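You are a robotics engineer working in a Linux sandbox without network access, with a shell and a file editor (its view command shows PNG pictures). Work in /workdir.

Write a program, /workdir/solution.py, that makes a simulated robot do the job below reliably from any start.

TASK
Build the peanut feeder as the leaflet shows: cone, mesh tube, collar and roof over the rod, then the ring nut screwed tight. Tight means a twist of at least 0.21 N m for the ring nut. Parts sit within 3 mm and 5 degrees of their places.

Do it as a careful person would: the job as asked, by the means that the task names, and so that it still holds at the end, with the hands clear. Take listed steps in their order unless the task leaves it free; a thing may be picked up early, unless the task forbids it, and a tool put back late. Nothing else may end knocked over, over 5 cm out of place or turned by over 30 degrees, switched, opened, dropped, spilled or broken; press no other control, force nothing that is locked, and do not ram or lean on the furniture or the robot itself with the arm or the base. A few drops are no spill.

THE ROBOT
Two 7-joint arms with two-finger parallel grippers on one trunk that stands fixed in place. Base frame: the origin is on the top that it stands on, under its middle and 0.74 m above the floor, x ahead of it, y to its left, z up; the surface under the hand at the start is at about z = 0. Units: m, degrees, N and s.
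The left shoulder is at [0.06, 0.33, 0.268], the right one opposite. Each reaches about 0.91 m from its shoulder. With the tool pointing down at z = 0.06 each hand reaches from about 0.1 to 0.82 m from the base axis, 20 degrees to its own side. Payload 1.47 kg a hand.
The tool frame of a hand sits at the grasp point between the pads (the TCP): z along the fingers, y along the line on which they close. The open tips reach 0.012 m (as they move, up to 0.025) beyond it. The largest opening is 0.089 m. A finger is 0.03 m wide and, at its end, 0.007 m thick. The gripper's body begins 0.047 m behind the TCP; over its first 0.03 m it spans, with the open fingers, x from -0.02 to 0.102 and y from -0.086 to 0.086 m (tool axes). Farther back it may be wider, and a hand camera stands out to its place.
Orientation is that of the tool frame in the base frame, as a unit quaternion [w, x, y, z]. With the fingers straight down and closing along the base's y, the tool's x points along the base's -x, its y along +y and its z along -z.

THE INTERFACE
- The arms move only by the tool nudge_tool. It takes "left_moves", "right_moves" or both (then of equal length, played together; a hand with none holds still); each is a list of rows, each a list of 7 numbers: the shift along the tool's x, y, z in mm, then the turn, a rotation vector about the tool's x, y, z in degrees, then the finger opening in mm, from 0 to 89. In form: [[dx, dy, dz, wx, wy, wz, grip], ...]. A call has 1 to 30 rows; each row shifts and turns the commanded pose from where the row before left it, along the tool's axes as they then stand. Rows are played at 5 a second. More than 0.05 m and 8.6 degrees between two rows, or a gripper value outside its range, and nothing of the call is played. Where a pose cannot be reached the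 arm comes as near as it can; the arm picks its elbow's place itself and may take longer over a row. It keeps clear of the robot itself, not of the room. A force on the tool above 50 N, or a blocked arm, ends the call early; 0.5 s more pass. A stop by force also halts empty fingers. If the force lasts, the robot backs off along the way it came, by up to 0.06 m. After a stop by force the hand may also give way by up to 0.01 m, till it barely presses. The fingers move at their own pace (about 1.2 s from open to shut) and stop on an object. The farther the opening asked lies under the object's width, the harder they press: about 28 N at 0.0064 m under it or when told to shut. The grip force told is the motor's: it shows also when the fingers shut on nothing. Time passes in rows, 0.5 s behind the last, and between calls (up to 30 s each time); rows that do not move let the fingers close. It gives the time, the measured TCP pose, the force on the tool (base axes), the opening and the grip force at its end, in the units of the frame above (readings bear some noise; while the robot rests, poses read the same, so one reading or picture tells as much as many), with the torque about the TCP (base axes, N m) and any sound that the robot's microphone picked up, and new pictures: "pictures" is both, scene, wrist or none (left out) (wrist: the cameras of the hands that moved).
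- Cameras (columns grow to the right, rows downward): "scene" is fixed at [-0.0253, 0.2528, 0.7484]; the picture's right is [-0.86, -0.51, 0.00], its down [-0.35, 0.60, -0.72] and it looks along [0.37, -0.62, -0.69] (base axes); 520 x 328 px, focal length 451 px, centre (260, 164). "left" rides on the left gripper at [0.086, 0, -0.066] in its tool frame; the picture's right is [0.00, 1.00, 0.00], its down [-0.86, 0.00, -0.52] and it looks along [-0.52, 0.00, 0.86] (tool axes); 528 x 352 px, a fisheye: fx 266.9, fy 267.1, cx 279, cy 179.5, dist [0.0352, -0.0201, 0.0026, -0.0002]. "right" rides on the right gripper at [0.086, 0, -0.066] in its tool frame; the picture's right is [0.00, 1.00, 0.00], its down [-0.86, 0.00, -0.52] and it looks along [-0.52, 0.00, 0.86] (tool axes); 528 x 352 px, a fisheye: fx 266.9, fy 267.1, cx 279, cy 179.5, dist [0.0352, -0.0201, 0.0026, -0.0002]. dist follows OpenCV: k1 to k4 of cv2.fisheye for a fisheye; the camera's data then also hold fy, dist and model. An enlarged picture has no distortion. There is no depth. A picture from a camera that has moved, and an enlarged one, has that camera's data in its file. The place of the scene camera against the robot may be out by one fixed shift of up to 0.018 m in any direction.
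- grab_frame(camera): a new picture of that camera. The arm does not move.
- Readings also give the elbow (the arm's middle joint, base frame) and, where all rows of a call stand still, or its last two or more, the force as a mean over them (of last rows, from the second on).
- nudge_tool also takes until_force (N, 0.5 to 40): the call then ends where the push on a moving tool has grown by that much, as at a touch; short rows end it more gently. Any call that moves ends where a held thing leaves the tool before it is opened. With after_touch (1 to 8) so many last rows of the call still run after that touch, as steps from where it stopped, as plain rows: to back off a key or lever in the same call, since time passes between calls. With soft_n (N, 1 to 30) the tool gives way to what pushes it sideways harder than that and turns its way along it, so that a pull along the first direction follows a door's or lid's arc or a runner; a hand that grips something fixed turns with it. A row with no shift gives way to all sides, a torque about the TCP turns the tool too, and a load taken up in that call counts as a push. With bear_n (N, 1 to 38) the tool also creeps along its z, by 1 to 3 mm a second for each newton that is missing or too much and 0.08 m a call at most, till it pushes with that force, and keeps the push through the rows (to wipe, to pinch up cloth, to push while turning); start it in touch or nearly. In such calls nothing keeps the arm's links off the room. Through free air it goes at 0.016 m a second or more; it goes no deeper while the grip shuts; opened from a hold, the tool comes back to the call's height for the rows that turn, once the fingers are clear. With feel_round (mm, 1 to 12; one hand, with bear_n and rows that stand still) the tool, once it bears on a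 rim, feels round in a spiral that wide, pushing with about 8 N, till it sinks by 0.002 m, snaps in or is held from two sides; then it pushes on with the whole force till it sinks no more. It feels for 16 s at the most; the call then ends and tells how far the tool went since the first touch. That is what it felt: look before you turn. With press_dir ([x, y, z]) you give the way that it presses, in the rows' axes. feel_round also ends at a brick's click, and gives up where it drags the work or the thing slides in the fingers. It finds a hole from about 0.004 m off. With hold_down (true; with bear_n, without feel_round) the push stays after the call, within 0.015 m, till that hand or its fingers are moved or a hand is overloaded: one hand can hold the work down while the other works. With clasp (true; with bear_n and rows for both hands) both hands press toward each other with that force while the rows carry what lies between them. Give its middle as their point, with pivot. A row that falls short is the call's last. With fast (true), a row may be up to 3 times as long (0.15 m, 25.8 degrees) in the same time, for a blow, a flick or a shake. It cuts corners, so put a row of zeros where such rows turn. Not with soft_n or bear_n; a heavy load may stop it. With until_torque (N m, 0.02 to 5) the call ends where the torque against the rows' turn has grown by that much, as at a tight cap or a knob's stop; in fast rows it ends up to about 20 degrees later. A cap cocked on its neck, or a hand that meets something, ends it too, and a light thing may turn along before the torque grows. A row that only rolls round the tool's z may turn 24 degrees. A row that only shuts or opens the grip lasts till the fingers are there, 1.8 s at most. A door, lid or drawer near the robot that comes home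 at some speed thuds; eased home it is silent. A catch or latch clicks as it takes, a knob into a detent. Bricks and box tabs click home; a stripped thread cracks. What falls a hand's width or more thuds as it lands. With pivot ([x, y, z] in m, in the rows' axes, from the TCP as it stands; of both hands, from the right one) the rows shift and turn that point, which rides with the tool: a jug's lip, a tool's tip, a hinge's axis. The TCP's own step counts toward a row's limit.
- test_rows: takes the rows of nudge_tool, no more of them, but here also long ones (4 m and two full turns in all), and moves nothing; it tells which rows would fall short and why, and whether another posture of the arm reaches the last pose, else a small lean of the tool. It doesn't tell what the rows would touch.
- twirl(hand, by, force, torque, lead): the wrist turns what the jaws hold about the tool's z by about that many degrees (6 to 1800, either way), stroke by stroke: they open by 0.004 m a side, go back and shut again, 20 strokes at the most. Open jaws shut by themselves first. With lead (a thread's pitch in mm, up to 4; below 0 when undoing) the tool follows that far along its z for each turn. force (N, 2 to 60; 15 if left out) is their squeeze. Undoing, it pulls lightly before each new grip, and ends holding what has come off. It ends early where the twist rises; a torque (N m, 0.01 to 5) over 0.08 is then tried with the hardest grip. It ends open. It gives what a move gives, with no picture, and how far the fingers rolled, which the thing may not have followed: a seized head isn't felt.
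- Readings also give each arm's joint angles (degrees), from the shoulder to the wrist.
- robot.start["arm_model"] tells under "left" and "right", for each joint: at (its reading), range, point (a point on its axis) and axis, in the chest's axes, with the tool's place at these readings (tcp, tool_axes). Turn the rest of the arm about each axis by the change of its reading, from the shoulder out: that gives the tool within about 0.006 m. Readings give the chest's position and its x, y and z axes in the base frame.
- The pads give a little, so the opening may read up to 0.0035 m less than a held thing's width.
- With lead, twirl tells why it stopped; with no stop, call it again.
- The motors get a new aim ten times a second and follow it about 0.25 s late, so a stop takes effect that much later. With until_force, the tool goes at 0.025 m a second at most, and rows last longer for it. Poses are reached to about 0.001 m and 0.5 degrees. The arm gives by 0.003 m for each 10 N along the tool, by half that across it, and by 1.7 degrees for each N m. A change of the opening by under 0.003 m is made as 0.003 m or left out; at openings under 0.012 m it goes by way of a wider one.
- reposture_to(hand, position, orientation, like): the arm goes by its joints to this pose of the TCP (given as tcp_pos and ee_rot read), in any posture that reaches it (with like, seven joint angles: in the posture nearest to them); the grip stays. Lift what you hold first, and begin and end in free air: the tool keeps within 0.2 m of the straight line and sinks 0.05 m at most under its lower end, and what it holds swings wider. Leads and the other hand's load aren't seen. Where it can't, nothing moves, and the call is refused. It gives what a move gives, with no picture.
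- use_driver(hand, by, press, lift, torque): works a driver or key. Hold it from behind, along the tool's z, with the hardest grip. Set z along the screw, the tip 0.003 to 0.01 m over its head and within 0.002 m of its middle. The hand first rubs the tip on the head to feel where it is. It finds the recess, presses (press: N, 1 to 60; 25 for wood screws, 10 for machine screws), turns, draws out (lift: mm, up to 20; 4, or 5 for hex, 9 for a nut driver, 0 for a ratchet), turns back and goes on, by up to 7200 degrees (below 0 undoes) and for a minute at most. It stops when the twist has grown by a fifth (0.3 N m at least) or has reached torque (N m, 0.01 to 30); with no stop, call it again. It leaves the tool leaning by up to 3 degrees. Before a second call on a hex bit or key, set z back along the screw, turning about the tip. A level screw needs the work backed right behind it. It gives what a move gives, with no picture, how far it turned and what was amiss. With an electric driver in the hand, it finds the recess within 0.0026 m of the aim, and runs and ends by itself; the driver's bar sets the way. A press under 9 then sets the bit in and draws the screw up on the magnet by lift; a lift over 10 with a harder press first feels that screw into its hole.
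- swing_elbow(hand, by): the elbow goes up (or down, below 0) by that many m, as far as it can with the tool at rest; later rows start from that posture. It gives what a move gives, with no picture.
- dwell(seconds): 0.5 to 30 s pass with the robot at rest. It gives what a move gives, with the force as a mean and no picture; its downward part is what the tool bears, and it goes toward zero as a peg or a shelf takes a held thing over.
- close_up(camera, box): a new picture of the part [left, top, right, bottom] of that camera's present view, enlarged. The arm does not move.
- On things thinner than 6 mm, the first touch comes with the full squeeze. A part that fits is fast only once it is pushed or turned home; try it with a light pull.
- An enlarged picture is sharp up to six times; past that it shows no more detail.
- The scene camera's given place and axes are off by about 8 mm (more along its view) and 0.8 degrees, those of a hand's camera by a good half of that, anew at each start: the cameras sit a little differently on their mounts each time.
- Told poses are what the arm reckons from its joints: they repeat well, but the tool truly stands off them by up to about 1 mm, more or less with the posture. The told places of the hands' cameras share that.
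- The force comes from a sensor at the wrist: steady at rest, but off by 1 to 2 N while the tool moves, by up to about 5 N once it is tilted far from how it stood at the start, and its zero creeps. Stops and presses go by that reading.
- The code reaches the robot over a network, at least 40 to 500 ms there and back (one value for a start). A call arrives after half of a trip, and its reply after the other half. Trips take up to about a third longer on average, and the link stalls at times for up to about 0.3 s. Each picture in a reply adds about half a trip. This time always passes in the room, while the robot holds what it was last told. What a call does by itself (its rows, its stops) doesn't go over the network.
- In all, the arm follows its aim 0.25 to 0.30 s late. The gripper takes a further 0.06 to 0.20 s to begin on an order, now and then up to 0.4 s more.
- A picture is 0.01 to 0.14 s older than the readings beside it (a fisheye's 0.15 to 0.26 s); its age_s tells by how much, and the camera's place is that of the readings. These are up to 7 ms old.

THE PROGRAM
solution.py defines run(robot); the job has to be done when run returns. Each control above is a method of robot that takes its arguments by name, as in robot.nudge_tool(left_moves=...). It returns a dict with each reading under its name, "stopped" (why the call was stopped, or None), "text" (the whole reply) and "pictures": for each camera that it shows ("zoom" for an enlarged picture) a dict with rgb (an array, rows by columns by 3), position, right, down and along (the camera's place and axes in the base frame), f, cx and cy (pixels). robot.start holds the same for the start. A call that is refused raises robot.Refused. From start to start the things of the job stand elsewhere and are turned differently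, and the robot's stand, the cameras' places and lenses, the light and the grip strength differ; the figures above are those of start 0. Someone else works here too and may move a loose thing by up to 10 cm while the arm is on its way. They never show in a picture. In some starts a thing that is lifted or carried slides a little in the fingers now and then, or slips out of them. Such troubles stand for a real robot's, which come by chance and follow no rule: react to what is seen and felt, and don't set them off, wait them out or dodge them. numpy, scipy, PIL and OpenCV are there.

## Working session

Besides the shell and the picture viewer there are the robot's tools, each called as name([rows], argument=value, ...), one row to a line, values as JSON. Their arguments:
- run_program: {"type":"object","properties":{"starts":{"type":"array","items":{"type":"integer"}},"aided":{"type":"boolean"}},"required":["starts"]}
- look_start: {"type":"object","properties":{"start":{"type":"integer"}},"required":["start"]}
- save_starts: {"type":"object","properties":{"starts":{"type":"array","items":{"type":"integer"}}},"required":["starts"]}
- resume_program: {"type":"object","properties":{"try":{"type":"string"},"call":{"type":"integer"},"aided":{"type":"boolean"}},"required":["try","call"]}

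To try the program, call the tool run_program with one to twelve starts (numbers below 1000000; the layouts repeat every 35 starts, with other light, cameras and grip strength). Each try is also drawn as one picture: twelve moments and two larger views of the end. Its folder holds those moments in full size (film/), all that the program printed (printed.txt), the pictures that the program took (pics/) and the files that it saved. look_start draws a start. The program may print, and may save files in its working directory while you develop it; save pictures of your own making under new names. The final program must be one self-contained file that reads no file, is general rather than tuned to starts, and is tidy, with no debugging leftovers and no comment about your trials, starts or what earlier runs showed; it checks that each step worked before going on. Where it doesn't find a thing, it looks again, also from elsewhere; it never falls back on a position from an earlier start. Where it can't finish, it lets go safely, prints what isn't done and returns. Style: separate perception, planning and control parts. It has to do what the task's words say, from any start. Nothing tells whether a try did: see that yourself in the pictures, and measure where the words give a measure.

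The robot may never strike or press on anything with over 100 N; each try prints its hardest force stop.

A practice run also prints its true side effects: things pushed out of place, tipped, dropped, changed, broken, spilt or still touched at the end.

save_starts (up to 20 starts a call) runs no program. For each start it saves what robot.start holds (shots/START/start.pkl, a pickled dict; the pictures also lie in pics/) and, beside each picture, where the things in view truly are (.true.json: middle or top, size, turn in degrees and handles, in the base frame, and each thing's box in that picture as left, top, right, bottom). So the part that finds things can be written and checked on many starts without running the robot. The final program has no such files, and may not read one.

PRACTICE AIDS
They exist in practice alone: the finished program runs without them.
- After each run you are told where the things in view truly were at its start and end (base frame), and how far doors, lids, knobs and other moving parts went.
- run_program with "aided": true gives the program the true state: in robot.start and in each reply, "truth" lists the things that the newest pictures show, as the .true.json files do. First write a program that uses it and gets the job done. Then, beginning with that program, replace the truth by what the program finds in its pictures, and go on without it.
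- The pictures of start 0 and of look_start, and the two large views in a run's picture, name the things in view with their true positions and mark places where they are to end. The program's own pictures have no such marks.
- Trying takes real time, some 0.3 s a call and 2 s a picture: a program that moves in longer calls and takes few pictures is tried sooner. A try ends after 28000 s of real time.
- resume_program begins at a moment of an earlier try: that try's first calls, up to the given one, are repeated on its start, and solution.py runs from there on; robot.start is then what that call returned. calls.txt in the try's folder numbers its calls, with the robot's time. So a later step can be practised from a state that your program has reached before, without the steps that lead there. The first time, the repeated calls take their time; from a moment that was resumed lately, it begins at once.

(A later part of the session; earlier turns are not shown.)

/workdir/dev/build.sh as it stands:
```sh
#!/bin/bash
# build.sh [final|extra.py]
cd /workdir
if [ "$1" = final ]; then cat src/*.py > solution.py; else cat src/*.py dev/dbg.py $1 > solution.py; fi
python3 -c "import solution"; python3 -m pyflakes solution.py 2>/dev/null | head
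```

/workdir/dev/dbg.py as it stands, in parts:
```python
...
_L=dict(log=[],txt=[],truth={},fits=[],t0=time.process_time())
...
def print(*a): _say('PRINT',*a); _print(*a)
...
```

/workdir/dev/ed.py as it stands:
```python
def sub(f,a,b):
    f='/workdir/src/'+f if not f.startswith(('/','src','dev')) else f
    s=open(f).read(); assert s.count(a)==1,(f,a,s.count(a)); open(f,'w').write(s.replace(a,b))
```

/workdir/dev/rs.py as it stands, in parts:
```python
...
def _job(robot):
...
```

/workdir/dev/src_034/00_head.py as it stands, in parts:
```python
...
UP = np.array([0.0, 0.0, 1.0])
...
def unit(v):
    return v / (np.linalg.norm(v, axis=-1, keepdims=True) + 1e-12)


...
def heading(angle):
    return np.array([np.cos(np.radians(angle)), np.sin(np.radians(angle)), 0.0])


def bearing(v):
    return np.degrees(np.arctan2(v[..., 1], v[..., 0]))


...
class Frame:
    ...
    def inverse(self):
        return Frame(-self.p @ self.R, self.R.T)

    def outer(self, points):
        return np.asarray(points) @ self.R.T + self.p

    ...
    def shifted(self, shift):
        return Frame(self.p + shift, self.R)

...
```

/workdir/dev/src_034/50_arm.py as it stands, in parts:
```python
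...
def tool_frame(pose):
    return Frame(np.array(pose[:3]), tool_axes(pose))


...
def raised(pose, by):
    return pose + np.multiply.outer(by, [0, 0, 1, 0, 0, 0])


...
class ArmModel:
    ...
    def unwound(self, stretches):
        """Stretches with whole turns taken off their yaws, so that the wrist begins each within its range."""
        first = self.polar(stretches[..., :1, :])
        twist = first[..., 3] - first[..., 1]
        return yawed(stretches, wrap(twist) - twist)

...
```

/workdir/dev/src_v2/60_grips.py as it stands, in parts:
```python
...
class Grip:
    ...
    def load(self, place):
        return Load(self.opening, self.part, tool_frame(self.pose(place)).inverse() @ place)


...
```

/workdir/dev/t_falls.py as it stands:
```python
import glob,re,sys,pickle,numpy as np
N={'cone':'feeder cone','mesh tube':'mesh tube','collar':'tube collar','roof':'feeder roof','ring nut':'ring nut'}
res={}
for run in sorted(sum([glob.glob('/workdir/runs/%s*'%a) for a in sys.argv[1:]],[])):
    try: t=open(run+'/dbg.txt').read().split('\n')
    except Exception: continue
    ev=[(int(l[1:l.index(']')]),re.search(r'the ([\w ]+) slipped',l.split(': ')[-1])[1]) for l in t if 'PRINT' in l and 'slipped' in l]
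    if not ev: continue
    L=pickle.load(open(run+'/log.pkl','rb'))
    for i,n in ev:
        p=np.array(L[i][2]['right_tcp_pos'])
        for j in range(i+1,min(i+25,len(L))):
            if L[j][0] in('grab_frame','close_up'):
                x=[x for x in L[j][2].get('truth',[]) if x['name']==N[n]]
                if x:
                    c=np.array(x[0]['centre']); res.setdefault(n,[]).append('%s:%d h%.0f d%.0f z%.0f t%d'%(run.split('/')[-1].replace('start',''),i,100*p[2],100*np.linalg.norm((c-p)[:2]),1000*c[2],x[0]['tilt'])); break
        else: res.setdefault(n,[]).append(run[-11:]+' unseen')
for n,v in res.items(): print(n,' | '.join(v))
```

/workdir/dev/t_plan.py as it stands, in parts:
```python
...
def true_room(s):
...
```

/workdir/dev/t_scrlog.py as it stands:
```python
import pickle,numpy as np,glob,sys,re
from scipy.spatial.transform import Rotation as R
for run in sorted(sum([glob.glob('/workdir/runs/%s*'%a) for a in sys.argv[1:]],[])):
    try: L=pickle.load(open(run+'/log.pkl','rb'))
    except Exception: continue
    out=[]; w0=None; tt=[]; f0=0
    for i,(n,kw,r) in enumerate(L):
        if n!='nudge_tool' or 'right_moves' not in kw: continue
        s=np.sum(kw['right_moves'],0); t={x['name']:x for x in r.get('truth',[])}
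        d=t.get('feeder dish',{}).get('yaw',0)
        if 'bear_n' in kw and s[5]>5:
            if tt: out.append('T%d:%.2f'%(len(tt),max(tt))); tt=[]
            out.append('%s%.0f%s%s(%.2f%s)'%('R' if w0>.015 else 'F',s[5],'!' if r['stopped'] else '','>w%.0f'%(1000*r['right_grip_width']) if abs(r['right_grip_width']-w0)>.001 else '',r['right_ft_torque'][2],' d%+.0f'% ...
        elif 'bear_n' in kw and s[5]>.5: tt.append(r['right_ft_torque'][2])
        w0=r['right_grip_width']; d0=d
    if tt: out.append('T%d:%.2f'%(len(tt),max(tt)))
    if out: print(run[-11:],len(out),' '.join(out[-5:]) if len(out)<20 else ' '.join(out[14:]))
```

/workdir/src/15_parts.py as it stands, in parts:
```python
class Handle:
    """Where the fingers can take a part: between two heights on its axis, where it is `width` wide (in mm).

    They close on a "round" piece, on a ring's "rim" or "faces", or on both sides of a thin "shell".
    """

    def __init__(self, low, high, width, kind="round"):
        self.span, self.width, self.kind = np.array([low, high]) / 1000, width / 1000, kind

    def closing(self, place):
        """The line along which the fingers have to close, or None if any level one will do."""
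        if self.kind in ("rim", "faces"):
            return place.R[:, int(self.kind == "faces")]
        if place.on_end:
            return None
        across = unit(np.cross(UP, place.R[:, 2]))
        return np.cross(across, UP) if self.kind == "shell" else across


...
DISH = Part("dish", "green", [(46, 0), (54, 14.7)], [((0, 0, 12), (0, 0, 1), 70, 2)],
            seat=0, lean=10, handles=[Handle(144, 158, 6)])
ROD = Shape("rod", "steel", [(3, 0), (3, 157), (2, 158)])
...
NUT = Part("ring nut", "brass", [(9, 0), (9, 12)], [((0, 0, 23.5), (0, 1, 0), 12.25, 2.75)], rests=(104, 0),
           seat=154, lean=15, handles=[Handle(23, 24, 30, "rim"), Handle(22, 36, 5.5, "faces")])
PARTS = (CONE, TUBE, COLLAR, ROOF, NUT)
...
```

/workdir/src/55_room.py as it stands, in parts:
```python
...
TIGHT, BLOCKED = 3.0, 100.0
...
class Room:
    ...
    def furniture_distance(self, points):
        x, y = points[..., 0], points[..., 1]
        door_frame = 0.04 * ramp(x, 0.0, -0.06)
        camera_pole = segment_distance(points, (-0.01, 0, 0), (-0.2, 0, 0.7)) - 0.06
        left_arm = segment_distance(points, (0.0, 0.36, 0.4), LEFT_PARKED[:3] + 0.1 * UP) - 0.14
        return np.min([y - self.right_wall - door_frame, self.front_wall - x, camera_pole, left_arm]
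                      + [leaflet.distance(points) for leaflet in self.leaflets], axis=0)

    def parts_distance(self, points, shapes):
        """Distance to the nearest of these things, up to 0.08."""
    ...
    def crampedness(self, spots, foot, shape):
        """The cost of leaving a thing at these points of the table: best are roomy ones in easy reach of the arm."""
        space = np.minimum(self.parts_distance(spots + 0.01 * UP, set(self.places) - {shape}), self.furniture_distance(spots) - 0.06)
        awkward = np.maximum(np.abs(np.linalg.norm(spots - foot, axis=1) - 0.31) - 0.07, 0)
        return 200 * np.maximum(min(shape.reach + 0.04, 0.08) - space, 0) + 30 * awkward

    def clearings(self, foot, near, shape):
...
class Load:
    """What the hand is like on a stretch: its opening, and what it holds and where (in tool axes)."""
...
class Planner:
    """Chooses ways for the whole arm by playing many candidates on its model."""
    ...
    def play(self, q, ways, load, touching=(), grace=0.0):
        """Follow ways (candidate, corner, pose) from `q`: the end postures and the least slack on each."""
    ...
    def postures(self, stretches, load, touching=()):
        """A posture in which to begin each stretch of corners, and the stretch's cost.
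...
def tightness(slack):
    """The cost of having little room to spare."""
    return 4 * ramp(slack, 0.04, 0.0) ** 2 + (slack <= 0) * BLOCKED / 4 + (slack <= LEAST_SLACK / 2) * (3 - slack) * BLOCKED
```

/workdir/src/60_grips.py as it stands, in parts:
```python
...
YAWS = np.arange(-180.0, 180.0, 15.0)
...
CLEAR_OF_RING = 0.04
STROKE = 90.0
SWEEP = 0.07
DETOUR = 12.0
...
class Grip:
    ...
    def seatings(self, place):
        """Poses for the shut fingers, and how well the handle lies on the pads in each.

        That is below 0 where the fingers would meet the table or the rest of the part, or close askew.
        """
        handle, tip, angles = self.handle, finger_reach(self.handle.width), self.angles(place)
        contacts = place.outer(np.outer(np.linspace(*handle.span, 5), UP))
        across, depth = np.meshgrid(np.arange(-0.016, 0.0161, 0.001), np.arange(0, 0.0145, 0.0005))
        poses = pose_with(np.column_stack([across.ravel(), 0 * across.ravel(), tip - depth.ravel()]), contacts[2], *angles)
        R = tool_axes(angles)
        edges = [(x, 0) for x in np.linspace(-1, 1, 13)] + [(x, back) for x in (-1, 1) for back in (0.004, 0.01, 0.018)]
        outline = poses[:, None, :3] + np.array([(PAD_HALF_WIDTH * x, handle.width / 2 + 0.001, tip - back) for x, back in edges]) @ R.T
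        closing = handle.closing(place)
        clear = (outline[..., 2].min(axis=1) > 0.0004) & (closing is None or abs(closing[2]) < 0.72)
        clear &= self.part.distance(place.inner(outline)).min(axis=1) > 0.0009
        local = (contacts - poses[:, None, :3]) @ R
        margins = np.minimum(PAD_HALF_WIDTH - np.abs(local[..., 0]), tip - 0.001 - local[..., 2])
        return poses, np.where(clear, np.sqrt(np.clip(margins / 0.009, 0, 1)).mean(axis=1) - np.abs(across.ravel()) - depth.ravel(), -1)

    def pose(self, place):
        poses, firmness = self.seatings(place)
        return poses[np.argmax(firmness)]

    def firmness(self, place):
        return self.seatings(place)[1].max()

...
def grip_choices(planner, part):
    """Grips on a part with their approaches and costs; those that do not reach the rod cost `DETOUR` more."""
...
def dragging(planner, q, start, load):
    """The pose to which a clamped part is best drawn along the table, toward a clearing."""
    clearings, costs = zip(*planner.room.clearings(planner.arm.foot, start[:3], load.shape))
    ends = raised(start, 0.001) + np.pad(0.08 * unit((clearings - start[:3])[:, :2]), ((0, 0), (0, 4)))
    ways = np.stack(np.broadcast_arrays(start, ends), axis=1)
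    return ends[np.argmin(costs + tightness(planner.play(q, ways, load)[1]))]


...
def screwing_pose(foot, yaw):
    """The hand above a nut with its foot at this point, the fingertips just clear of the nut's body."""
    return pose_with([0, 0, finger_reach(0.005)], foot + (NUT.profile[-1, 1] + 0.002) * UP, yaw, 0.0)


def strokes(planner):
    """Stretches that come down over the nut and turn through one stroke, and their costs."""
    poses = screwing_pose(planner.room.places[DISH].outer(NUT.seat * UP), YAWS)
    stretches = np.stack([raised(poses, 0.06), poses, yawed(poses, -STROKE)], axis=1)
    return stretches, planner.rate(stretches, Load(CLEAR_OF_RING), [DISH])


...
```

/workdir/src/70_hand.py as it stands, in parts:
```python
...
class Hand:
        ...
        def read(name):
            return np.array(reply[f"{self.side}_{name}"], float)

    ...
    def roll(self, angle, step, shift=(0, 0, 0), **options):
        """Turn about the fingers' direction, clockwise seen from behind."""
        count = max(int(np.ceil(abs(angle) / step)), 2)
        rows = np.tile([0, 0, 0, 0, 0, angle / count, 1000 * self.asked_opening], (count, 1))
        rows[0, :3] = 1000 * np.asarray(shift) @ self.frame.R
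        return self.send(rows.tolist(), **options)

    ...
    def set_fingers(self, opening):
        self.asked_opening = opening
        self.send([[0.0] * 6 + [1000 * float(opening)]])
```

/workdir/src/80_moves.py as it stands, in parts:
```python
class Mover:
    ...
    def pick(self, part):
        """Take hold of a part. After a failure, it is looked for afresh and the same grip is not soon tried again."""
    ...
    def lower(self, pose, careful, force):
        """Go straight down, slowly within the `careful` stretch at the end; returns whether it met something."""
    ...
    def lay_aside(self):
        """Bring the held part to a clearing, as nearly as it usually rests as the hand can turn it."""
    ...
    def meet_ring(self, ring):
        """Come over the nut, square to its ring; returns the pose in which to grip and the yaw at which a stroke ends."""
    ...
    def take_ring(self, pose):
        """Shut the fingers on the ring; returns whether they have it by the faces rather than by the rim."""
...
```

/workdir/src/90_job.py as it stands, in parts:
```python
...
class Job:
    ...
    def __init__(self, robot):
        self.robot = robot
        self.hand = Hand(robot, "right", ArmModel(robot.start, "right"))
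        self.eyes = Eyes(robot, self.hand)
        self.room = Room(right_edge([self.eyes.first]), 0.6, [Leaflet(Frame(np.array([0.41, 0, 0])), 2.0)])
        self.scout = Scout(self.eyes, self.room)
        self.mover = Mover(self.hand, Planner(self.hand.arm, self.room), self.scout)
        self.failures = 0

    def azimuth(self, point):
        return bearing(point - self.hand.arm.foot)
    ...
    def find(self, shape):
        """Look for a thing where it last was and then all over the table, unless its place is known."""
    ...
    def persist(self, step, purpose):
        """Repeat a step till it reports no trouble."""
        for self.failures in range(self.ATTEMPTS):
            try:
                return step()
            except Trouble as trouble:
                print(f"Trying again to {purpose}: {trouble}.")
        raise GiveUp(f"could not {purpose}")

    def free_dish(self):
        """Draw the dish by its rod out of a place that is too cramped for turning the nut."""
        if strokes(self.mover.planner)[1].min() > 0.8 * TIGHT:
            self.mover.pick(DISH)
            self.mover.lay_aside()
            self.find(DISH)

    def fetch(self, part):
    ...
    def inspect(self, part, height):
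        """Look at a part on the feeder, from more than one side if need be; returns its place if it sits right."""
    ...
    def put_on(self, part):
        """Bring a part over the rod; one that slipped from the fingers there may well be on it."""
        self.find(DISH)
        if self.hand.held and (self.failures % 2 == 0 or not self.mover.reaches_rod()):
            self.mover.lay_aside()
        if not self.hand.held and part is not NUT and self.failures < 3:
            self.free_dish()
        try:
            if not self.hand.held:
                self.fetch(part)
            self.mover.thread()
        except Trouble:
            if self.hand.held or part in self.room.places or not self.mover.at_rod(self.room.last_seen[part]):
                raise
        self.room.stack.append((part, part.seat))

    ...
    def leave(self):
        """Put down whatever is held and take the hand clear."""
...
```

View /workdir/runs/037_start22/film.png

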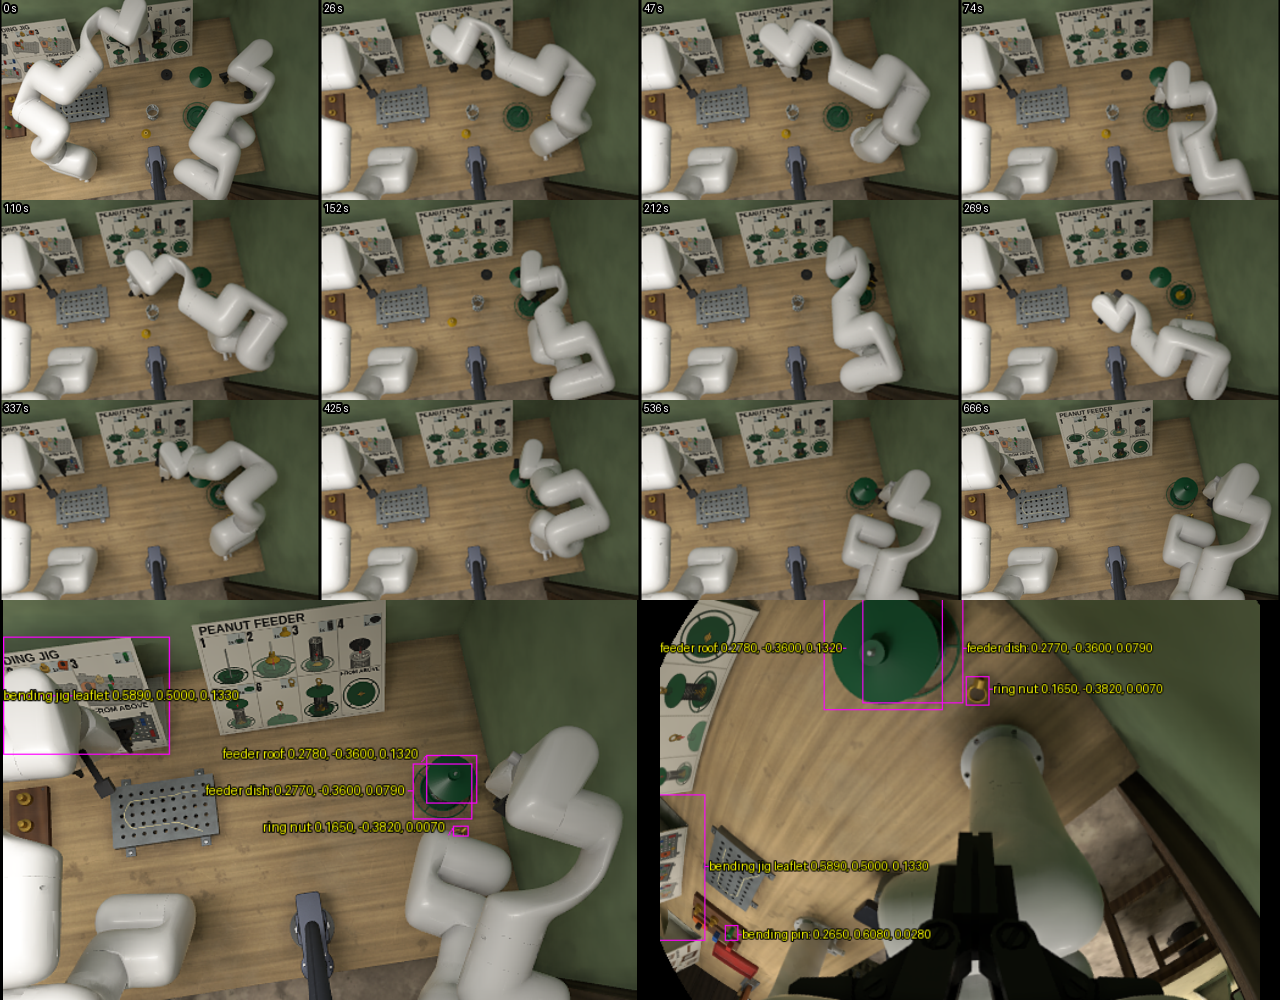

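```bash
cd /workdir && cp -r src dev/src_037 && cd dev && OMP_NUM_THREADS=1 OPENBLAS_NUM_THREADS=1 python3 t_plan.py all 22 12 21 3 29 34 2>&1 | tail; sed -n 1,111p ../src/10_shapes.py | grep -n "radius\|reach\|middle" | head -20; cat ../src/17_gripper.py; head -12 z10.py; cat ed.py
```

```text
22 r0.16 | co 0.37 L-30 10.5/2.4 | me 0.36 L20 1.0/1.0 | co 0.42 L10 2.5/1.3 | ro 0.33 L10 1.8/1.0 | ri 0.13 L-30e 22.3/332.2 | scr 4.1
12 r0.29 | co 0.66 L42 4.2/0.0 | me 0.37 L20 0.0/0.0 | co 0.20 L20 2.7/0.0 | ro 0.32 L0 0.9/0.4 | ri 0.18 L25(129) 15.1/344.5 | scr 2.3
21 r0.18 | co 0.34 L42 1.3/0.0 | me 0.39 L35 1.2/0.0 | co 0.26 L-15 3.5/0.0 | ro 0.39 L0 1.8/1.2 | ri 0.39 L15(-89) 0.7/0.0 | scr 1.9
 3 r0.19 | co 0.33 L42 0.8/0.0 | me 0.32 L20 0.0/0.0 | co 0.38 L28 3.2/0.0 | ro 0.37 L10 0.6/0.0 | ri 0.29 L8(112) 16.2/345.0 | scr 1.7
29 r0.44 | co 0.37 L42 0.7/0.0 | me 0.55 L20 0.0/0.0 | co 0.27 L10 1.3/0.0 | ro 0.28 L10 0.6/0.0 | ri 0.15 L-25(-129) 19.3/333.0 | scr 0.0
34 r0.18 | co 0.28 L42 0.7/0.0 | me 0.17 L20 0.0/0.0 | co 0.36 L10 1.5/0.3 | ro 0.29 L10 0.6/0.0 | ri 0.45 L30e 20.8/331.4 | scr 0.2
64.79670000076294
10:    `profile` lists (radius, height) from the foot up; a ring is (middle, axis, radius, wire radius).
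11:    `bore` is the radius of the hole in its top. All these are given in millimetres.
20:        self.radius = max([self.profile[:, 0].max()] + [r + w for _, _, r, w in self.rings])
23:        self.middle = self.height / 2 * UP
24:        self.reach = np.hypot(self.radius, self.height / 2)
29:        for middle, axis, radius, wire in self.rings:
31:            points += [circle(radius + thick * out, axis, count) + middle + thick * along * axis
36:        """The body's place when it rests on the table with its middle above the origin."""
38:        return Frame(-(R @ self.middle) * [1, 1, 0] - (self.skin() @ R[2]).min() * UP, R)
50:        for middle, axis, radius, wire in self.rings:
51:            along = (points - middle) @ axis
52:            across = np.linalg.norm(points - middle - along[..., None] * axis, axis=-1)
53:            d = np.minimum(d, np.maximum(np.hypot(across - radius, along) - wire, 0))
59:        t = rays @ (self.middle - eye) - self.reach
60:        end = np.minimum(t + 2 * self.reach, np.linalg.norm(points - eye, axis=-1) + beyond)
62:        going = (np.linalg.norm(np.cross(rays, self.middle - eye), axis=-1) < self.reach) & (t < end)
82:        spacing = max(self.radius / 14, 0.001)
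97:        for middle, axis, radius, wire in self.rings:
98:            core = circle(radius, axis, int(2 * np.pi * radius / spacing))
100:            across = unit(np.cross(tangent, core + middle - eye))


# ----------------------------------------------------------------------------------------------
# The gripper's shape, in tool axes
# ----------------------------------------------------------------------------------------------

PAD_HALF_WIDTH = 0.015
PAD_SPHERES = 18


def finger_reach(opening):
    """How far the fingertips stand beyond the grasp point; the fingers swing on an arc."""
    return np.interp(opening, [0.0, 0.018, 0.032, 0.042, 0.056, 0.075, 0.089],
                     [0.0245, 0.025, 0.0246, 0.0237, 0.0214, 0.0168, 0.012])


def fingertips(opening):
    """The corners of the fingers' ends."""
    return np.array(list(itertools.product((-PAD_HALF_WIDTH, PAD_HALF_WIDTH), (-opening / 2, opening / 2), [finger_reach(opening)])))


def hand_spheres(opening):
    """Spheres (x, y, z, radius) in tool axes that cover the hand; the pads come first."""
    half, tip = opening / 2, finger_reach(opening)
    pads = [(x, side * (half + 0.004), tip - back, 0.004)
            for side in (-1, 1) for x in (-0.011, 0.0, 0.011) for back in (0.004, 0.02, 0.036)]
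    links = [(0, side * (half + out), z, r) for side in (-1, 1)
             for out, z, r in ((0.014, tip - 0.042, 0.014), (0.028, -0.05, 0.018))]
    body = [(0, y, -0.068, 0.022) for y in (-0.032, 0, 0.032)]
    body += [(0, -0.018, -0.095, 0.036), (0, 0.018, -0.095, 0.036), (0, 0, -0.13, 0.042),
             (-0.044, 0, -0.095, 0.02), (-0.044, 0, -0.115, 0.02),
             (0.092, 0, -0.087, 0.022), (0.068, 0, -0.112, 0.02)]
    return np.array(pads + links + body)


def finger_boxes(opening, margin):
    """Point clouds of the boxes that cover the fingers."""
    half, tip = opening / 2, finger_reach(opening)
    for side, (wide, thick, back, front) in itertools.product(
            (-1, 1), ((0.015, 0.0075, -0.045, 0.0), (0.015, 0.014, -0.06, -0.015), (0.019, 0.04, -0.075, -0.036))):
        yield np.array(list(itertools.product(
            np.linspace(-wide - margin, wide + margin, 3),
            side * np.linspace(half - margin, half + thick + margin, 3),
            np.linspace(tip + back, tip + front + margin, 4))))
exec(open('/workdir/dev/sv.py').read())
def true_place(shape,t):
    c=np.array(t['centre'])
    if shape is NUT:
        R=turn([0,0,t['yaw']])@turn([t['tilt'],0,0]); return Frame(c-R[:,2]*.02,R)
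    return Frame(c-UP*(.079 if shape is DISH else shape.height/2))
ST10=pickle.load(open('/workdir/runs/007_start10/log.pkl','rb'))[0][2]
M10=Frame(np.array([-.0028,-.0008,.0067]),turn([.31,-.92,.74]))
def zooms(runs=('007','008','009','010','011','012','013')):
    rb=Rb(); rb.start=ST10; h=Hand(rb,'right',ArmModel(ST10,'right')); eyes=Eyes(rb,h); eyes.mount=M10; eyes.certainty=eyes.certainty*100
    out={}
    for run in runs:
def sub(f,a,b):
    f='/workdir/src/'+f if not f.startswith(('/','src','dev')) else f
    s=open(f).read(); assert s.count(a)==1,(f,a,s.count(a)); open(f,'w').write(s.replace(a,b))
```

```bash
cd /workdir && cat > /tmp/e1.py <<'EOF'
from ed import sub
sub('15_parts.py','''    They close on a "round" piece, on a ring's "rim" or "faces", or on both sides of a thin "shell".
    """

    def __init__(self, low, high, width, kind="round"):
        self.span, self.width, self.kind = np.array([low, high]) / 1000, width / 1000, kind
''','''    They close on a "round" piece, on a ring's "rim" or "faces", or on both sides of a thin "shell",
    and they stay higher than `floor` above the table.
    """

    def __init__(self, low, high, width, kind="round", floor=0.4):
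        self.span, self.width, self.kind, self.floor = np.array([low, high]) / 1000, width / 1000, kind, floor / 1000
''')
sub('15_parts.py','seat=0, lean=10, handles=[Handle(144, 158, 6)])','seat=0, lean=0, handles=[Handle(154, 158, 6, floor=152)])')
sub('60_grips.py','outline[..., 2].min(axis=1) > 0.0004)','outline[..., 2].min(axis=1) > handle.floor)')
sub('55_room.py','''        space = np.minimum(self.parts_distance(spots + 0.01 * UP, set(self.places) - {shape}), self.furniture_distance(spots) - 0.06)
        awkward = np.maximum(np.abs(np.linalg.norm(spots - foot, axis=1) - 0.31) - 0.07, 0)
        return 200 * np.maximum(min(shape.reach + 0.04, 0.08) - space, 0) + 30 * awkward
''','''        lacking = np.maximum(min(shape.reach + 0.1, 0.14) - self.furniture_distance(spots), 0)
        for other in set(self.places) - {shape}:
            gaps = np.linalg.norm((spots - self.places[other].outer(other.middle))[:, :2], axis=1) - other.reach - shape.reach
            lacking = np.maximum(lacking, (0.07 if DISH in (shape, other) else 0.035) - gaps)
        awkward = np.maximum(np.abs(np.linalg.norm((spots - foot)[:, :2], axis=1) - 0.31) - 0.07, 0)
        return 200 * lacking + 30 * awkward
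''')
sub('60_grips.py','''    """The pose to which a clamped part is best drawn along the table, toward a clearing."""
    clearings, costs = zip(*planner.room.clearings(planner.arm.foot, start[:3], load.shape))
    ends = raised(start, 0.001) + np.pad(0.08 * unit((clearings - start[:3])[:, :2]), ((0, 0), (0, 4)))
    ways = np.stack(np.broadcast_arrays(start, ends), axis=1)
    return ends[np.argmin(costs + tightness(planner.play(q, ways, load)[1]))]
''','''    """The pose to which a held thing is best drawn along the table."""
    ends = raised(start, 0.001) + np.array([[*SLIDE * heading(way), 0, 0, 0] for way in YAWS])
    costs = planner.room.crampedness(ends[:, :3] * [1, 1, 0], planner.arm.foot, load.shape)
    ways = np.stack(np.broadcast_arrays(start, ends), axis=1)
    return ends[np.argmin(costs + tightness(planner.play(q, ways, load)[1]))]
''')
s=open('/workdir/src/60_grips.py').read().replace('SWEEP = 0.07','SLIDE = 0.075').replace('SWEEP','SLIDE'); open('/workdir/src/60_grips.py','w').write(s)
sub('90_job.py','''        self.failures = 0

''','''        self.failures, self.last_trouble = 0, None

''')
sub('90_job.py','''            except Trouble as trouble:
                print(f"Trying again to {purpose}: {trouble}.")
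''','''            except Trouble as trouble:
                print(f"Trying again to {purpose}: {trouble}.")
                self.last_trouble = trouble
''')
sub('90_job.py','''    def free_dish(self):
        """Draw the dish by its rod out of a place that is too cramped for turning the nut."""
        if strokes(self.mover.planner)[1].min() > 0.8 * TIGHT:
            self.mover.pick(DISH)
            self.mover.lay_aside()
            self.find(DISH)
''','''    def lacks_room(self, part):
        """Whether the feeder stands too cramped for putting on a part, or for turning the nut."""
        if self.failures > 0 and self.failures % 2 == 0 and isinstance(self.last_trouble, NoWay):
            return True
        return part is NUT and self.failures < 3 and strokes(self.mover.planner)[1].min() > 0.8 * TIGHT

    def shift_feeder(self):
        """Draw the feeder by its rod to a roomier place."""
        self.mover.pick(DISH)
        self.mover.lay_aside()
        self.find(DISH)
''')
sub('90_job.py','''        if not self.hand.held and part is not NUT and self.failures < 3:
            self.free_dish()
''','''        if not self.hand.held and self.lacks_room(part):
            self.find(part)
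            self.shift_feeder()
''')
EOF
PYTHONPATH=dev python3 /tmp/e1.py && bash dev/build.sh && cat > dev/t_drag.py <<'EOF'
import sys; sys.argv=sys.argv[:1]+['x']+sys.argv[1:]
exec(open('/workdir/dev/t_plan.py').read())
for s in map(int,sys.argv[2:]):
    A,h,room=true_room(s); pl=Planner(A,room)
    for p in PARTS[:4]: room.places.pop(p); room.stack.append((p,p.seat))
    for part in (DISH,NUT):
        g,S,c=grip_choices(pl,part); i=c.argmin(); P0=room.places[part]; pose=g[i].pose(P0); load=Load(g[i].handle.width,part,tool_frame(pose).inverse()@P0)
        print(s,part.name,type(g[i]).__name__,P0.p.round(3),'cost %.1f'%c[i],pose.round(3),'firm %.2f'%g[i].firmness(P0))
        if part is DISH or isinstance(g[i],Clamp):
            q=pl.postures(S[i:i+1],Load(g[i].opening),[part])[0]; q=pl.play(q,A.unwound(S[i:i+1]),Load(g[i].opening),[part])[0][0]
            room.places.pop(part); st=A.unwound(S[i:i+1])[0,-1]; e=dragging(pl,q,st,load); room.places[part]=P0.shifted((e-st)[:3]*[1,1,0])
            print('   ->',room.places[part].p.round(3),'r %.3f'%np.linalg.norm(room.places[part].p-A.foot),'strokes %.1f'%strokes(pl)[1].min(),'grip %.1f'%grip_choices(pl,NUT)[2].min())
EOF
cd dev && OMP_NUM_THREADS=1 OPENBLAS_NUM_THREADS=1 python3 t_drag.py 22 29 34 12 21
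```

```text
22 dish Grip [ 0.188 -0.229  0.   ] cost 4.5 [ 0.188 -0.229  0.177 60.     0.     0.   ] firm 0.50
   -> [ 0.253 -0.192  0.   ] r 0.238 strokes 2.1 grip 22.3
22 ring nut Clamp [ 0.175 -0.399  0.012] cost 22.3 [   0.164   -0.384    0.029 -180.     -30.       0.   ] firm 0.50
   -> [ 0.247 -0.379  0.012] r 0.194 strokes 2.1 grip 20.2
29 dish Grip [ 0.433 -0.102  0.   ] cost 1.8 [   0.433   -0.102    0.177 -180.       0.       0.   ] firm 0.50
   -> [ 0.358 -0.102  0.   ] r 0.375 strokes 0.0 grip 19.3
29 ring nut Grip [ 0.215 -0.326  0.012] cost 19.3 [   0.203   -0.306    0.029 -240.     -25.       0.   ] firm 0.56
34 dish Grip [ 0.243 -0.356  0.   ] cost 2.5 [  0.243  -0.356   0.177 150.      0.      0.   ] firm 0.50
   -> [ 0.308 -0.318  0.   ] r 0.248 strokes 0.0 grip 20.8
34 ring nut Clamp [ 0.416 -0.607  0.012] cost 20.8 [ 0.431 -0.601  0.029 90.    30.     0.   ] firm 0.50
   -> [ 0.379 -0.542  0.012] r 0.383 strokes 0.0 grip 2.4
12 dish Grip [ 0.295 -0.16   0.   ] cost 2.8 [   0.295   -0.16     0.177 -135.       0.       0.   ] firm 0.50
   -> [ 0.23  -0.123  0.   ] r 0.268 strokes 1.0 grip 15.1
12 ring nut Grip [ 0.241 -0.324  0.012] cost 15.1 [  0.22   -0.314   0.029 -24.     25.      0.   ] firm 0.56
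21 dish Grip [ 0.233 -0.273  0.   ] cost 2.7 [   0.233   -0.273    0.177 -135.       0.       0.   ] firm 0.50
   -> [ 0.27  -0.208  0.   ] r 0.243 strokes 1.0 grip 0.7
21 ring nut Grip [ 0.44  -0.235  0.012] cost 0.7 [  0.449  -0.251   0.028 -59.     15.      0.   ] firm 0.61
```

run_program(starts=[22,34,29,20,23,24], aided=true)

```text
start 22: the program ran to its end; ended at 972 s after 503 calls; force stops 0; side effects: none; picture: runs/038_start22/film.png
truly, at the start (base frame, m): feeder dish middle [0.188, -0.229, 0.079], turned 88.0 degrees; feeder cone middle [0.146, 0.026, 0.017], turned 166.0 degrees; mesh tube middle [0.23, -0.018, 0.055], turned 65.0 degrees; tube collar middle [0.42, -0.115, 0.012], turned 1.0 degrees; feeder roof middle [0.386, -0.282, 0.018], turned 1.0 degrees; ring nut middle [0.165, -0.382, 0.007], turned -149.0 degrees; peanut feeder leaflet middle [0.599, -0.05, 0.133], turned -90.0 degrees
truly, at the end (base frame, m): feeder dish middle [0.253, -0.187, 0.079], turned 47.0 degrees; feeder cone middle [0.252, -0.187, 0.021], turned -18.0 degrees; mesh tube middle [0.253, -0.187, 0.059], turned 68.0 degrees; tube collar middle [0.253, -0.187, 0.118], turned -36.0 degrees; feeder roof middle [0.253, -0.187, 0.132], turned 153.0 degrees; ring nut middle [0.253, -0.187, 0.17], turned -85.0 degrees; bending jig leaflet middle [0.589, 0.5, 0.133], turned -90.0 degrees; peanut feeder leaflet middle [0.599, -0.05, 0.133], turned -90.0 degrees
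Trying again to put on the cone: the cone slipped out of the fingers.
The feeder is built; the nut was tightened with 0.36 N m.

start 34: the program ran to its end; ended at 651 s after 338 calls; force stops 0; side effects: none; picture: runs/038_start34/film.png
truly, at the start (base frame, m): feeder dish middle [0.243, -0.356, 0.079], turned 160.0 degrees; feeder cone middle [0.269, -0.147, 0.017], turned 93.0 degrees; mesh tube middle [0.093, -0.161, 0.055], turned 109.0 degrees; tube collar middle [0.367, -0.515, 0.012], turned 102.0 degrees; feeder roof middle [0.243, -0.553, 0.018], turned -19.0 degrees; ring nut middle [0.433, -0.598, 0.007], turned 119.0 degrees; peanut feeder leaflet middle [0.568, -0.221, 0.133], turned -94.0 degrees
truly, at the end (base frame, m): feeder dish middle [0.244, -0.355, 0.079], turned 83.0 degrees; feeder cone middle [0.243, -0.355, 0.021], turned 2.0 degrees; mesh tube middle [0.244, -0.355, 0.059], turned -14.0 degrees; tube collar middle [0.244, -0.355, 0.118], turned -7.0 degrees; feeder roof middle [0.244, -0.355, 0.132], turned -171.0 degrees; ring nut middle [0.244, -0.355, 0.17], turned 42.0 degrees; bending jig leaflet middle [0.589, 0.35, 0.133], turned -90.0 degrees; peanut feeder leaflet middle [0.568, -0.221, 0.133], turned -94.0 degrees
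Trying again to put on the mesh tube: the mesh tube is not where it was.
The feeder is built; the nut was tightened with 0.35 N m.

start 29: the program ran to its end; ended at 685 s after 327 calls; force stops 0; side effects: none; picture: runs/038_start29/film.png
truly, at the start (base frame, m): feeder dish middle [0.433, -0.102, 0.079], turned -100.0 degrees; feeder cone middle [0.214, 0.003, 0.017], turned -72.0 degrees; mesh tube middle [0.473, 0.037, 0.055], turned 86.0 degrees; tube collar middle [0.218, -0.108, 0.012], turned -107.0 degrees; feeder roof middle [0.335, -0.314, 0.018], turned 81.0 degrees; ring nut middle [0.205, -0.309, 0.007], turned -150.0 degrees; peanut feeder leaflet middle [0.638, -0.144, 0.133], turned -91.0 degrees
truly, at the end (base frame, m): feeder dish middle [0.435, -0.102, 0.079], turned -114.0 degrees; feeder cone middle [0.435, -0.102, 0.021], turned -161.0 degrees; mesh tube middle [0.435, -0.102, 0.059], turned 12.0 degrees; tube collar middle [0.435, -0.102, 0.118], turned 28.0 degrees; feeder roof middle [0.435, -0.102, 0.132], turned -114.0 degrees; ring nut middle [0.435, -0.102, 0.17], turned -43.0 degrees; peanut feeder leaflet middle [0.638, -0.144, 0.133], turned -91.0 degrees; bending pin middle [0.315, 0.558, 0.028], turned -90.0 degrees; bending jig leaflet middle [0.639, 0.45, 0.133], turned -90.0 degrees; brass roller middle [0.385, 0.586, 0.028], turned -90.0 degrees; brass roller middle [0.45, 0.586, 0.028], turned -90.0 degrees; bending pin middle [0.315, 0.608, 0.028], turned -90.0 degrees
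The feeder is built; the nut was tightened with 0.34 N m.

start 20: the program ran to its end; ended at 496 s after 308 calls; force stops 0; side effects: none; picture: runs/038_start20/film.png
truly, at the start (base frame, m): feeder dish middle [0.376, -0.474, 0.079], turned -85.0 degrees; feeder cone middle [0.231, -0.235, 0.017], turned -40.0 degrees; mesh tube middle [0.392, -0.299, 0.055], turned 79.0 degrees; tube collar middle [0.365, -0.674, 0.012], turned -3.0 degrees; feeder roof middle [0.159, -0.48, 0.018], turned -29.0 degrees; ring nut middle [0.441, -0.607, 0.007], turned -110.0 degrees; bending jig leaflet middle [0.639, 0.2, 0.133], turned -90.0 degrees; peanut feeder leaflet middle [0.605, -0.264, 0.133], turned -88.0 degrees
truly, at the end (base frame, m): feeder dish middle [0.377, -0.478, 0.079], turned -170.0 degrees; feeder cone middle [0.377, -0.478, 0.021], turned 70.0 degrees; mesh tube middle [0.376, -0.478, 0.059], turned -6.0 degrees; tube collar middle [0.377, -0.478, 0.118], turned -71.0 degrees; feeder roof middle [0.377, -0.478, 0.132], turned 126.0 degrees; ring nut middle [0.377, -0.478, 0.17], turned -127.0 degrees; bending pin middle [0.315, 0.308, 0.028], turned -90.0 degrees; bending pin middle [0.315, 0.358, 0.028], turned -90.0 degrees; brass roller middle [0.385, 0.336, 0.028], turned -90.0 degrees; brass roller middle [0.45, 0.336, 0.028], turned -90.0 degrees; wire guide middle [0.36, 0.455, 0.025], turned -90.0 degrees; stop block middle [0.3, 0.455, 0.025], turned -90.0 degrees; bow former middle [0.435, 0.46, 0.028], turned -90.0 degrees; bending jig leaflet middle [0.639, 0.2, 0.133], turned -90.0 degrees; peanut feeder leaflet middle [0.605, -0.264, 0.133], turned -88.0 degrees
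The feeder is built; the nut was tightened with 0.38 N m.

start 23: the program ran to its end; ended at 558 s after 317 calls; force stops 0; side effects: none; picture: runs/038_start23/film.png
truly, at the start (base frame, m): feeder dish middle [0.228, -0.303, 0.079], turned 7.0 degrees; feeder cone middle [0.444, -0.003, 0.017], turned 150.0 degrees; mesh tube middle [0.413, -0.153, 0.055], turned -83.0 degrees; tube collar middle [0.074, -0.495, 0.012], turned -31.0 degrees; feeder roof middle [0.386, -0.544, 0.018], turned -142.0 degrees; ring nut middle [0.261, -0.526, 0.007], turned -20.0 degrees; peanut feeder leaflet middle [0.595, -0.259, 0.133], turned -89.0 degrees; bending jig leaflet middle [0.589, 0.35, 0.133], turned -90.0 degrees
truly, at the end (base frame, m): feeder dish middle [0.231, -0.302, 0.079], turned -18.0 degrees; feeder cone middle [0.231, -0.302, 0.021], turned -72.0 degrees; mesh tube middle [0.231, -0.302, 0.059], turned -3.0 degrees; feeder roof middle [0.231, -0.302, 0.132], turned 118.0 degrees; ring nut middle [0.231, -0.302, 0.17], turned -93.0 degrees; bending jig leaflet middle [0.589, 0.35, 0.133], turned -90.0 degrees; bending pin middle [0.265, 0.458, 0.028], turned -90.0 degrees; brass roller middle [0.335, 0.486, 0.028], turned -90.0 degrees; brass roller middle [0.4, 0.486, 0.028], turned -90.0 degrees; bending pin middle [0.265, 0.508, 0.028], turned -90.0 degrees; wire guide middle [0.31, 0.605, 0.025], turned -90.0 degrees; bow former middle [0.385, 0.61, 0.028], turned -90.0 degrees; stop block middle [0.25, 0.605, 0.025], turned -90.0 degrees
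The feeder is built; the nut was tightened with 0.40 N m.

start 24: the program ran to its end; ended at 514 s after 331 calls; force stops 0; side effects: none; picture: runs/038_start24/film.png
truly, at the start (base frame, m): feeder dish middle [0.221, -0.071, 0.079], turned -95.0 degrees; feeder cone middle [0.482, -0.175, 0.017], turned 107.0 degrees; mesh tube middle [0.392, -0.17, 0.055], turned 154.0 degrees; tube collar middle [0.311, -0.463, 0.012], turned -121.0 degrees; feeder roof middle [0.268, -0.241, 0.018], turned 73.0 degrees; ring nut middle [0.385, -0.292, 0.007], turned 50.0 degrees; peanut feeder leaflet middle [0.639, -0.121, 0.133], turned -90.0 degrees
truly, at the end (base frame, m): feeder dish middle [0.223, -0.069, 0.079], turned -43.0 degrees; feeder cone middle [0.223, -0.069, 0.021], turned 67.0 degrees; mesh tube middle [0.223, -0.069, 0.059], turned -45.0 degrees; tube collar middle [0.223, -0.069, 0.118], turned -144.0 degrees; feeder roof middle [0.223, -0.069, 0.132], turned 125.0 degrees; ring nut middle [0.223, -0.069, 0.17], turned -63.0 degrees; bending pin middle [0.315, 0.558, 0.028], turned -90.0 degrees; bending jig leaflet middle [0.639, 0.45, 0.133], turned -90.0 degrees; brass roller middle [0.385, 0.586, 0.028], turned -90.0 degrees; brass roller middle [0.45, 0.586, 0.028], turned -90.0 degrees; bending pin middle [0.315, 0.608, 0.028], turned -90.0 degrees
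The feeder is built; the nut was tightened with 0.38 N m.
```

```bash
cd /workdir && cp -r src dev/src_038 && tail -5 runs/038_start24/calls.txt | cut -c1-150; cat dev/y1.py; python3 dev/t_falls.py 2>&1 | tail -50; python3 dev/t_scrlog.py 038 | cut -c1-400 | tail -20
```

```text
327 509.9 s nudge_tool
328 512.2 s nudge_tool
329 512.2 s close_up
330 512.9 s close_up
331 514.2 s nudge_tool
def _run(robot):
    job=_job(robot); job.room.upset.add(TUBE); _go(job,2); job.leave()
038_start20 18 F90(0.02) R90(0.02) F90(0.03 d-6) R90!(-0.05 d-8) T14:0.42
038_start22 18 F90(0.03) R90(0.03) F90(0.02) R90!(-0.04) T14:0.39
038_start23 18 R90(0.04) F90(0.03) R90(0.06) F89!(-0.04) T12:0.42
038_start24 18 R90(0.04) F89(0.04) R90(0.04 d-4) F90!(-0.06) T12:0.38
038_start29 19 R89(0.02 d-5) F90(0.04) R89(0.03) F90!(-0.07) T10:0.33
038_start34 18 F90(0.03) R90(0.03 d-4) F90(0.03) R90!(-0.07) T12:0.39
```

```bash
cd /workdir/dev && cat t_falls.py | head -20; cat > y2.py <<'EOF'
def _run(robot):
    job=_job(robot); h=job.hand; m=job.mover
    job.find(DISH); ring=job.inspect(NUT,NUT.seat-.002); print('ring',ring.p,bearing(ring.R[:,0]))
    pose,last=m.meet_ring(ring)
    for k in range(3):
        f=m.take_ring(pose)
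        if f: break
        h.set_fingers(CLEAR_OF_RING); pose=screwing_pose(ring.p,pose[3]-90)
    print('faces',f,h.pose[3],last)
    for force in np.linspace(0,32,6)[1:]: h.roll(0,2,3e-4*h.force*[1,1,0],bear_n=force)
    out=[round(h.twist,3)]
    for k in range(24):
        h.roll(-2,2,3e-4*h.force*[1,1,0],bear_n=32); out.append(round(float(h.twist),2))
    print(out)
    for force in (20,10,1): h.roll(0,2,bear_n=force)
    h.set_fingers(CLEAR_OF_RING); job.leave()
EOF
python3 rs.py 038_start29 327 5 y2.py; tail -3 ../runs/038_start29/calls.txt
```

```text
import glob,re,sys,pickle,numpy as np
N={'cone':'feeder cone','mesh tube':'mesh tube','collar':'tube collar','roof':'feeder roof','ring nut':'ring nut'}
res={}
for run in sorted(sum([glob.glob('/workdir/runs/%s*'%a) for a in sys.argv[1:]],[])):
    try: t=open(run+'/dbg.txt').read().split('\n')
    except Exception: continue
    ev=[(int(l[1:l.index(']')]),re.search(r'the ([\w ]+) slipped',l.split(': ')[-1])[1]) for l in t if 'PRINT' in l and 'slipped' in l]
    if not ev: continue
    L=pickle.load(open(run+'/log.pkl','rb'))
    for i,n in ev:
        p=np.array(L[i][2]['right_tcp_pos'])
        for j in range(i+1,min(i+25,len(L))):
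            if L[j][0] in('grab_frame','close_up'):
                x=[x for x in L[j][2].get('truth',[]) if x['name']==N[n]]
                if x:
                    c=np.array(x[0]['centre']); res.setdefault(n,[]).append('%s:%d h%.0f d%.0f z%.0f t%d'%(run.split('/')[-1].replace('start',''),i,100*p[2],100*np.linalg.norm((c-p)[:2]),1000*c[2],x[0]['tilt'])); break
        else: res.setdefault(n,[]).append(run[-11:]+' unseen')
for n,v in res.items(): print(n,' | '.join(v))
325 682.1 s close_up
326 683.1 s close_up
327 684.9 s nudge_tool
```

resume_program(try="038_start29", call=327, aided=true)

```text
start 29: the program ran to its end; ended at 765 s after 54 calls; force stops 0; side effects: none; picture: runs/039_start29/film.png
truly, at the start (base frame, m): feeder dish middle [0.433, -0.102, 0.079], turned -100.0 degrees; feeder cone middle [0.214, 0.003, 0.017], turned -72.0 degrees; mesh tube middle [0.473, 0.037, 0.055], turned 86.0 degrees; tube collar middle [0.218, -0.108, 0.012], turned -107.0 degrees; feeder roof middle [0.335, -0.314, 0.018], turned 81.0 degrees; ring nut middle [0.205, -0.309, 0.007], turned -150.0 degrees; peanut feeder leaflet middle [0.638, -0.144, 0.133], turned -91.0 degrees
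truly, at the end (base frame, m): feeder dish middle [0.43, -0.104, 0.079], turned -113.0 degrees; feeder cone middle [0.43, -0.104, 0.021], turned -160.0 degrees; mesh tube middle [0.43, -0.104, 0.059], turned 13.0 degrees; tube collar middle [0.431, -0.104, 0.118], turned 29.0 degrees; feeder roof middle [0.43, -0.104, 0.132], turned -112.0 degrees; ring nut middle [0.43, -0.104, 0.17], turned 5.0 degrees; peanut feeder leaflet middle [0.638, -0.144, 0.133], turned -91.0 degrees; bending pin middle [0.315, 0.558, 0.028], turned -90.0 degrees; bending jig leaflet middle [0.639, 0.45, 0.133], turned -90.0 degrees; brass roller middle [0.385, 0.586, 0.028], turned -90.0 degrees; brass roller middle [0.45, 0.586, 0.028], turned -90.0 degrees; bending pin middle [0.315, 0.608, 0.028], turned -90.0 degrees
ring [ 0.4355 -0.1019  0.1515] 137.1876057201094
faces True -42.92216615740668 -75.06794125093238
[np.float64(0.04), -0.28, -0.29, -0.23, -0.21, -0.15, -0.19, -0.15, -0.18, -0.16, -0.15, -0.06, -0.12, -0.1, -0.1, -0.09, -0.06, -0.07, -0.04, -0.1, -0.08, -0.05, -0.07, -0.06, -0.05]
```

```bash
cd /workdir && python3 dev/t_falls.py 02 03
```

```text
roof 020_0:157 h18 d0 z18 t0 | 023_4:142 h32 d14 z21 t142 | 024_8:111 h23 d1 z18 t0 | 025_22:121 h26 d1 z18 t0 | 027_3:239 h23 d2 z18 t0 | 032_22:224 h21 d0 z18 t0 | 035_22:225 h33 d4 z18 t0 | 037_13:116 h15 d1 z18 t0 | 037_16:128 h14 d0 z18 t0 | 037_21:166 h23 d0 z18 t0 | 037_22:195 h14 d0 z18 t0
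cone 022_4:58 h23 d2 z14 t113 | 023_3:36 h18 d1 z17 t0 | 025_3:33 h23 d3 z17 t0 | 027_3:67 h23 d5 z14 t113 | 032_14:39 h23 d0 z14 t113 | 034_22:85 h23 d5 z17 t0 | 035_22:83 h23 d5 z17 t0 | 037_21:36 h23 d3 z14 t113 | 037_22:73 h23 d0 z17 t0 | 038_22:64 h23 d8 z14 t113
collar 023_3:104 h25 d4 z15 t7 | 023_7:93 h11 d0 z12 t0
ring nut 023_7:157 h22 d4 z7 t104 | 023_7:182 h10 d3 z7 t104 | 024_7:142 h22 d10 z7 t104 | 024_7:156 h16 d9 z7 t104 | 025_3:181 h20 d8 z7 t104 | 025_3:222 h22 d9 z8 t96 | 027_3:277 h13 d3 z7 t104 | 027_3:312 h9 d0 z8 t96 | 027_34:142 h5 d4 z7 t104 | 027_8:169 h22 d19 z7 t104 | 028_12:173 h14 d2 z7 t104 | 032_22:508 h29 d16 z18 t105 | 032_29:184 h22 d10 z7 t104 | 034_3:220 h22 d6 z7 t104 | 035_12:188 h15 d14 z8 t96 | 035_12:241 h4 d7 z7 t104 | 035_12:258 h22 d13 z7 t104 | 035_12:296 h16 d2 z7 t104 | 035_12:313 h22 d10 z7 t104 | 035_12:328 h11 d1 z7 t104 | 035_22:336 h19 d5 z7 t104 | 035_3:182 h22 d7 z7 t104 | 037_21:208 h22 d9 z7 t104
mesh tube 024_3:68 h18 d0 z55 t0 | 024_3:102 h21 d0 z55 t0 | 024_3:144 h26 d2 z55 t0 | 025_8:66 h32 d15 z28 t90 | 028_12:67 h19 d0 z55 t0 | 032_22:126 h25 d1 z55 t0 | 034_3:64 h25 d10 z28 t90 | 034_3:117 h17 d0 z55 t0 | 035_11:61 h26 d0 z55 t0 | 035_21:244 h30 d17 z27 t90 | 037_21:97 h30 d0 z55 t0
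```

```bash
cd /workdir/dev && cat > y3.py <<'EOF'
def _run(robot):
    job=_job(robot); h=job.hand; m=job.mover
    job.find(DISH); ring=job.inspect(NUT,NUT.seat-.002)
    pose,last=m.meet_ring(ring); print(m.take_ring(pose))
    def go(tag,n,a,f):
        out=[]
        for k in range(n):
            s=h.roll(a,2,3e-4*h.force*[1,1,0],bear_n=f); out.append(int(100*h.twist))
        r=_L['log'][-1][2]; print(tag,f,out,'yaw %.0f'%h.pose[3],'Fz %.0f'%h.force[2])
    for force in np.linspace(0,32,6)[1:]: h.roll(0,2,3e-4*h.force*[1,1,0],bear_n=force)
    go('undo',6,-8,32); go('undo',8,-3,32); go('redo',8,3,32); go('ease',2,0,15); go('ease',2,0,3); go('undo',8,-3,3); go('redo',8,3,3)
    go('press',2,0,15); go('press',2,0,28); go('press',2,0,38); go('tight',36,3,38)
    print([l[:100] for x in _L['log'] for l in x[2].get('text','').split('\n') if 'sound' in l.lower() or 'crack' in l.lower()])
    for force in (20,10,1): h.roll(0,2,bear_n=force)
    h.set_fingers(CLEAR_OF_RING); job.leave()
EOF
python3 rs.py 038_start29 327 5 y3.py
```

```text
(no output)
```

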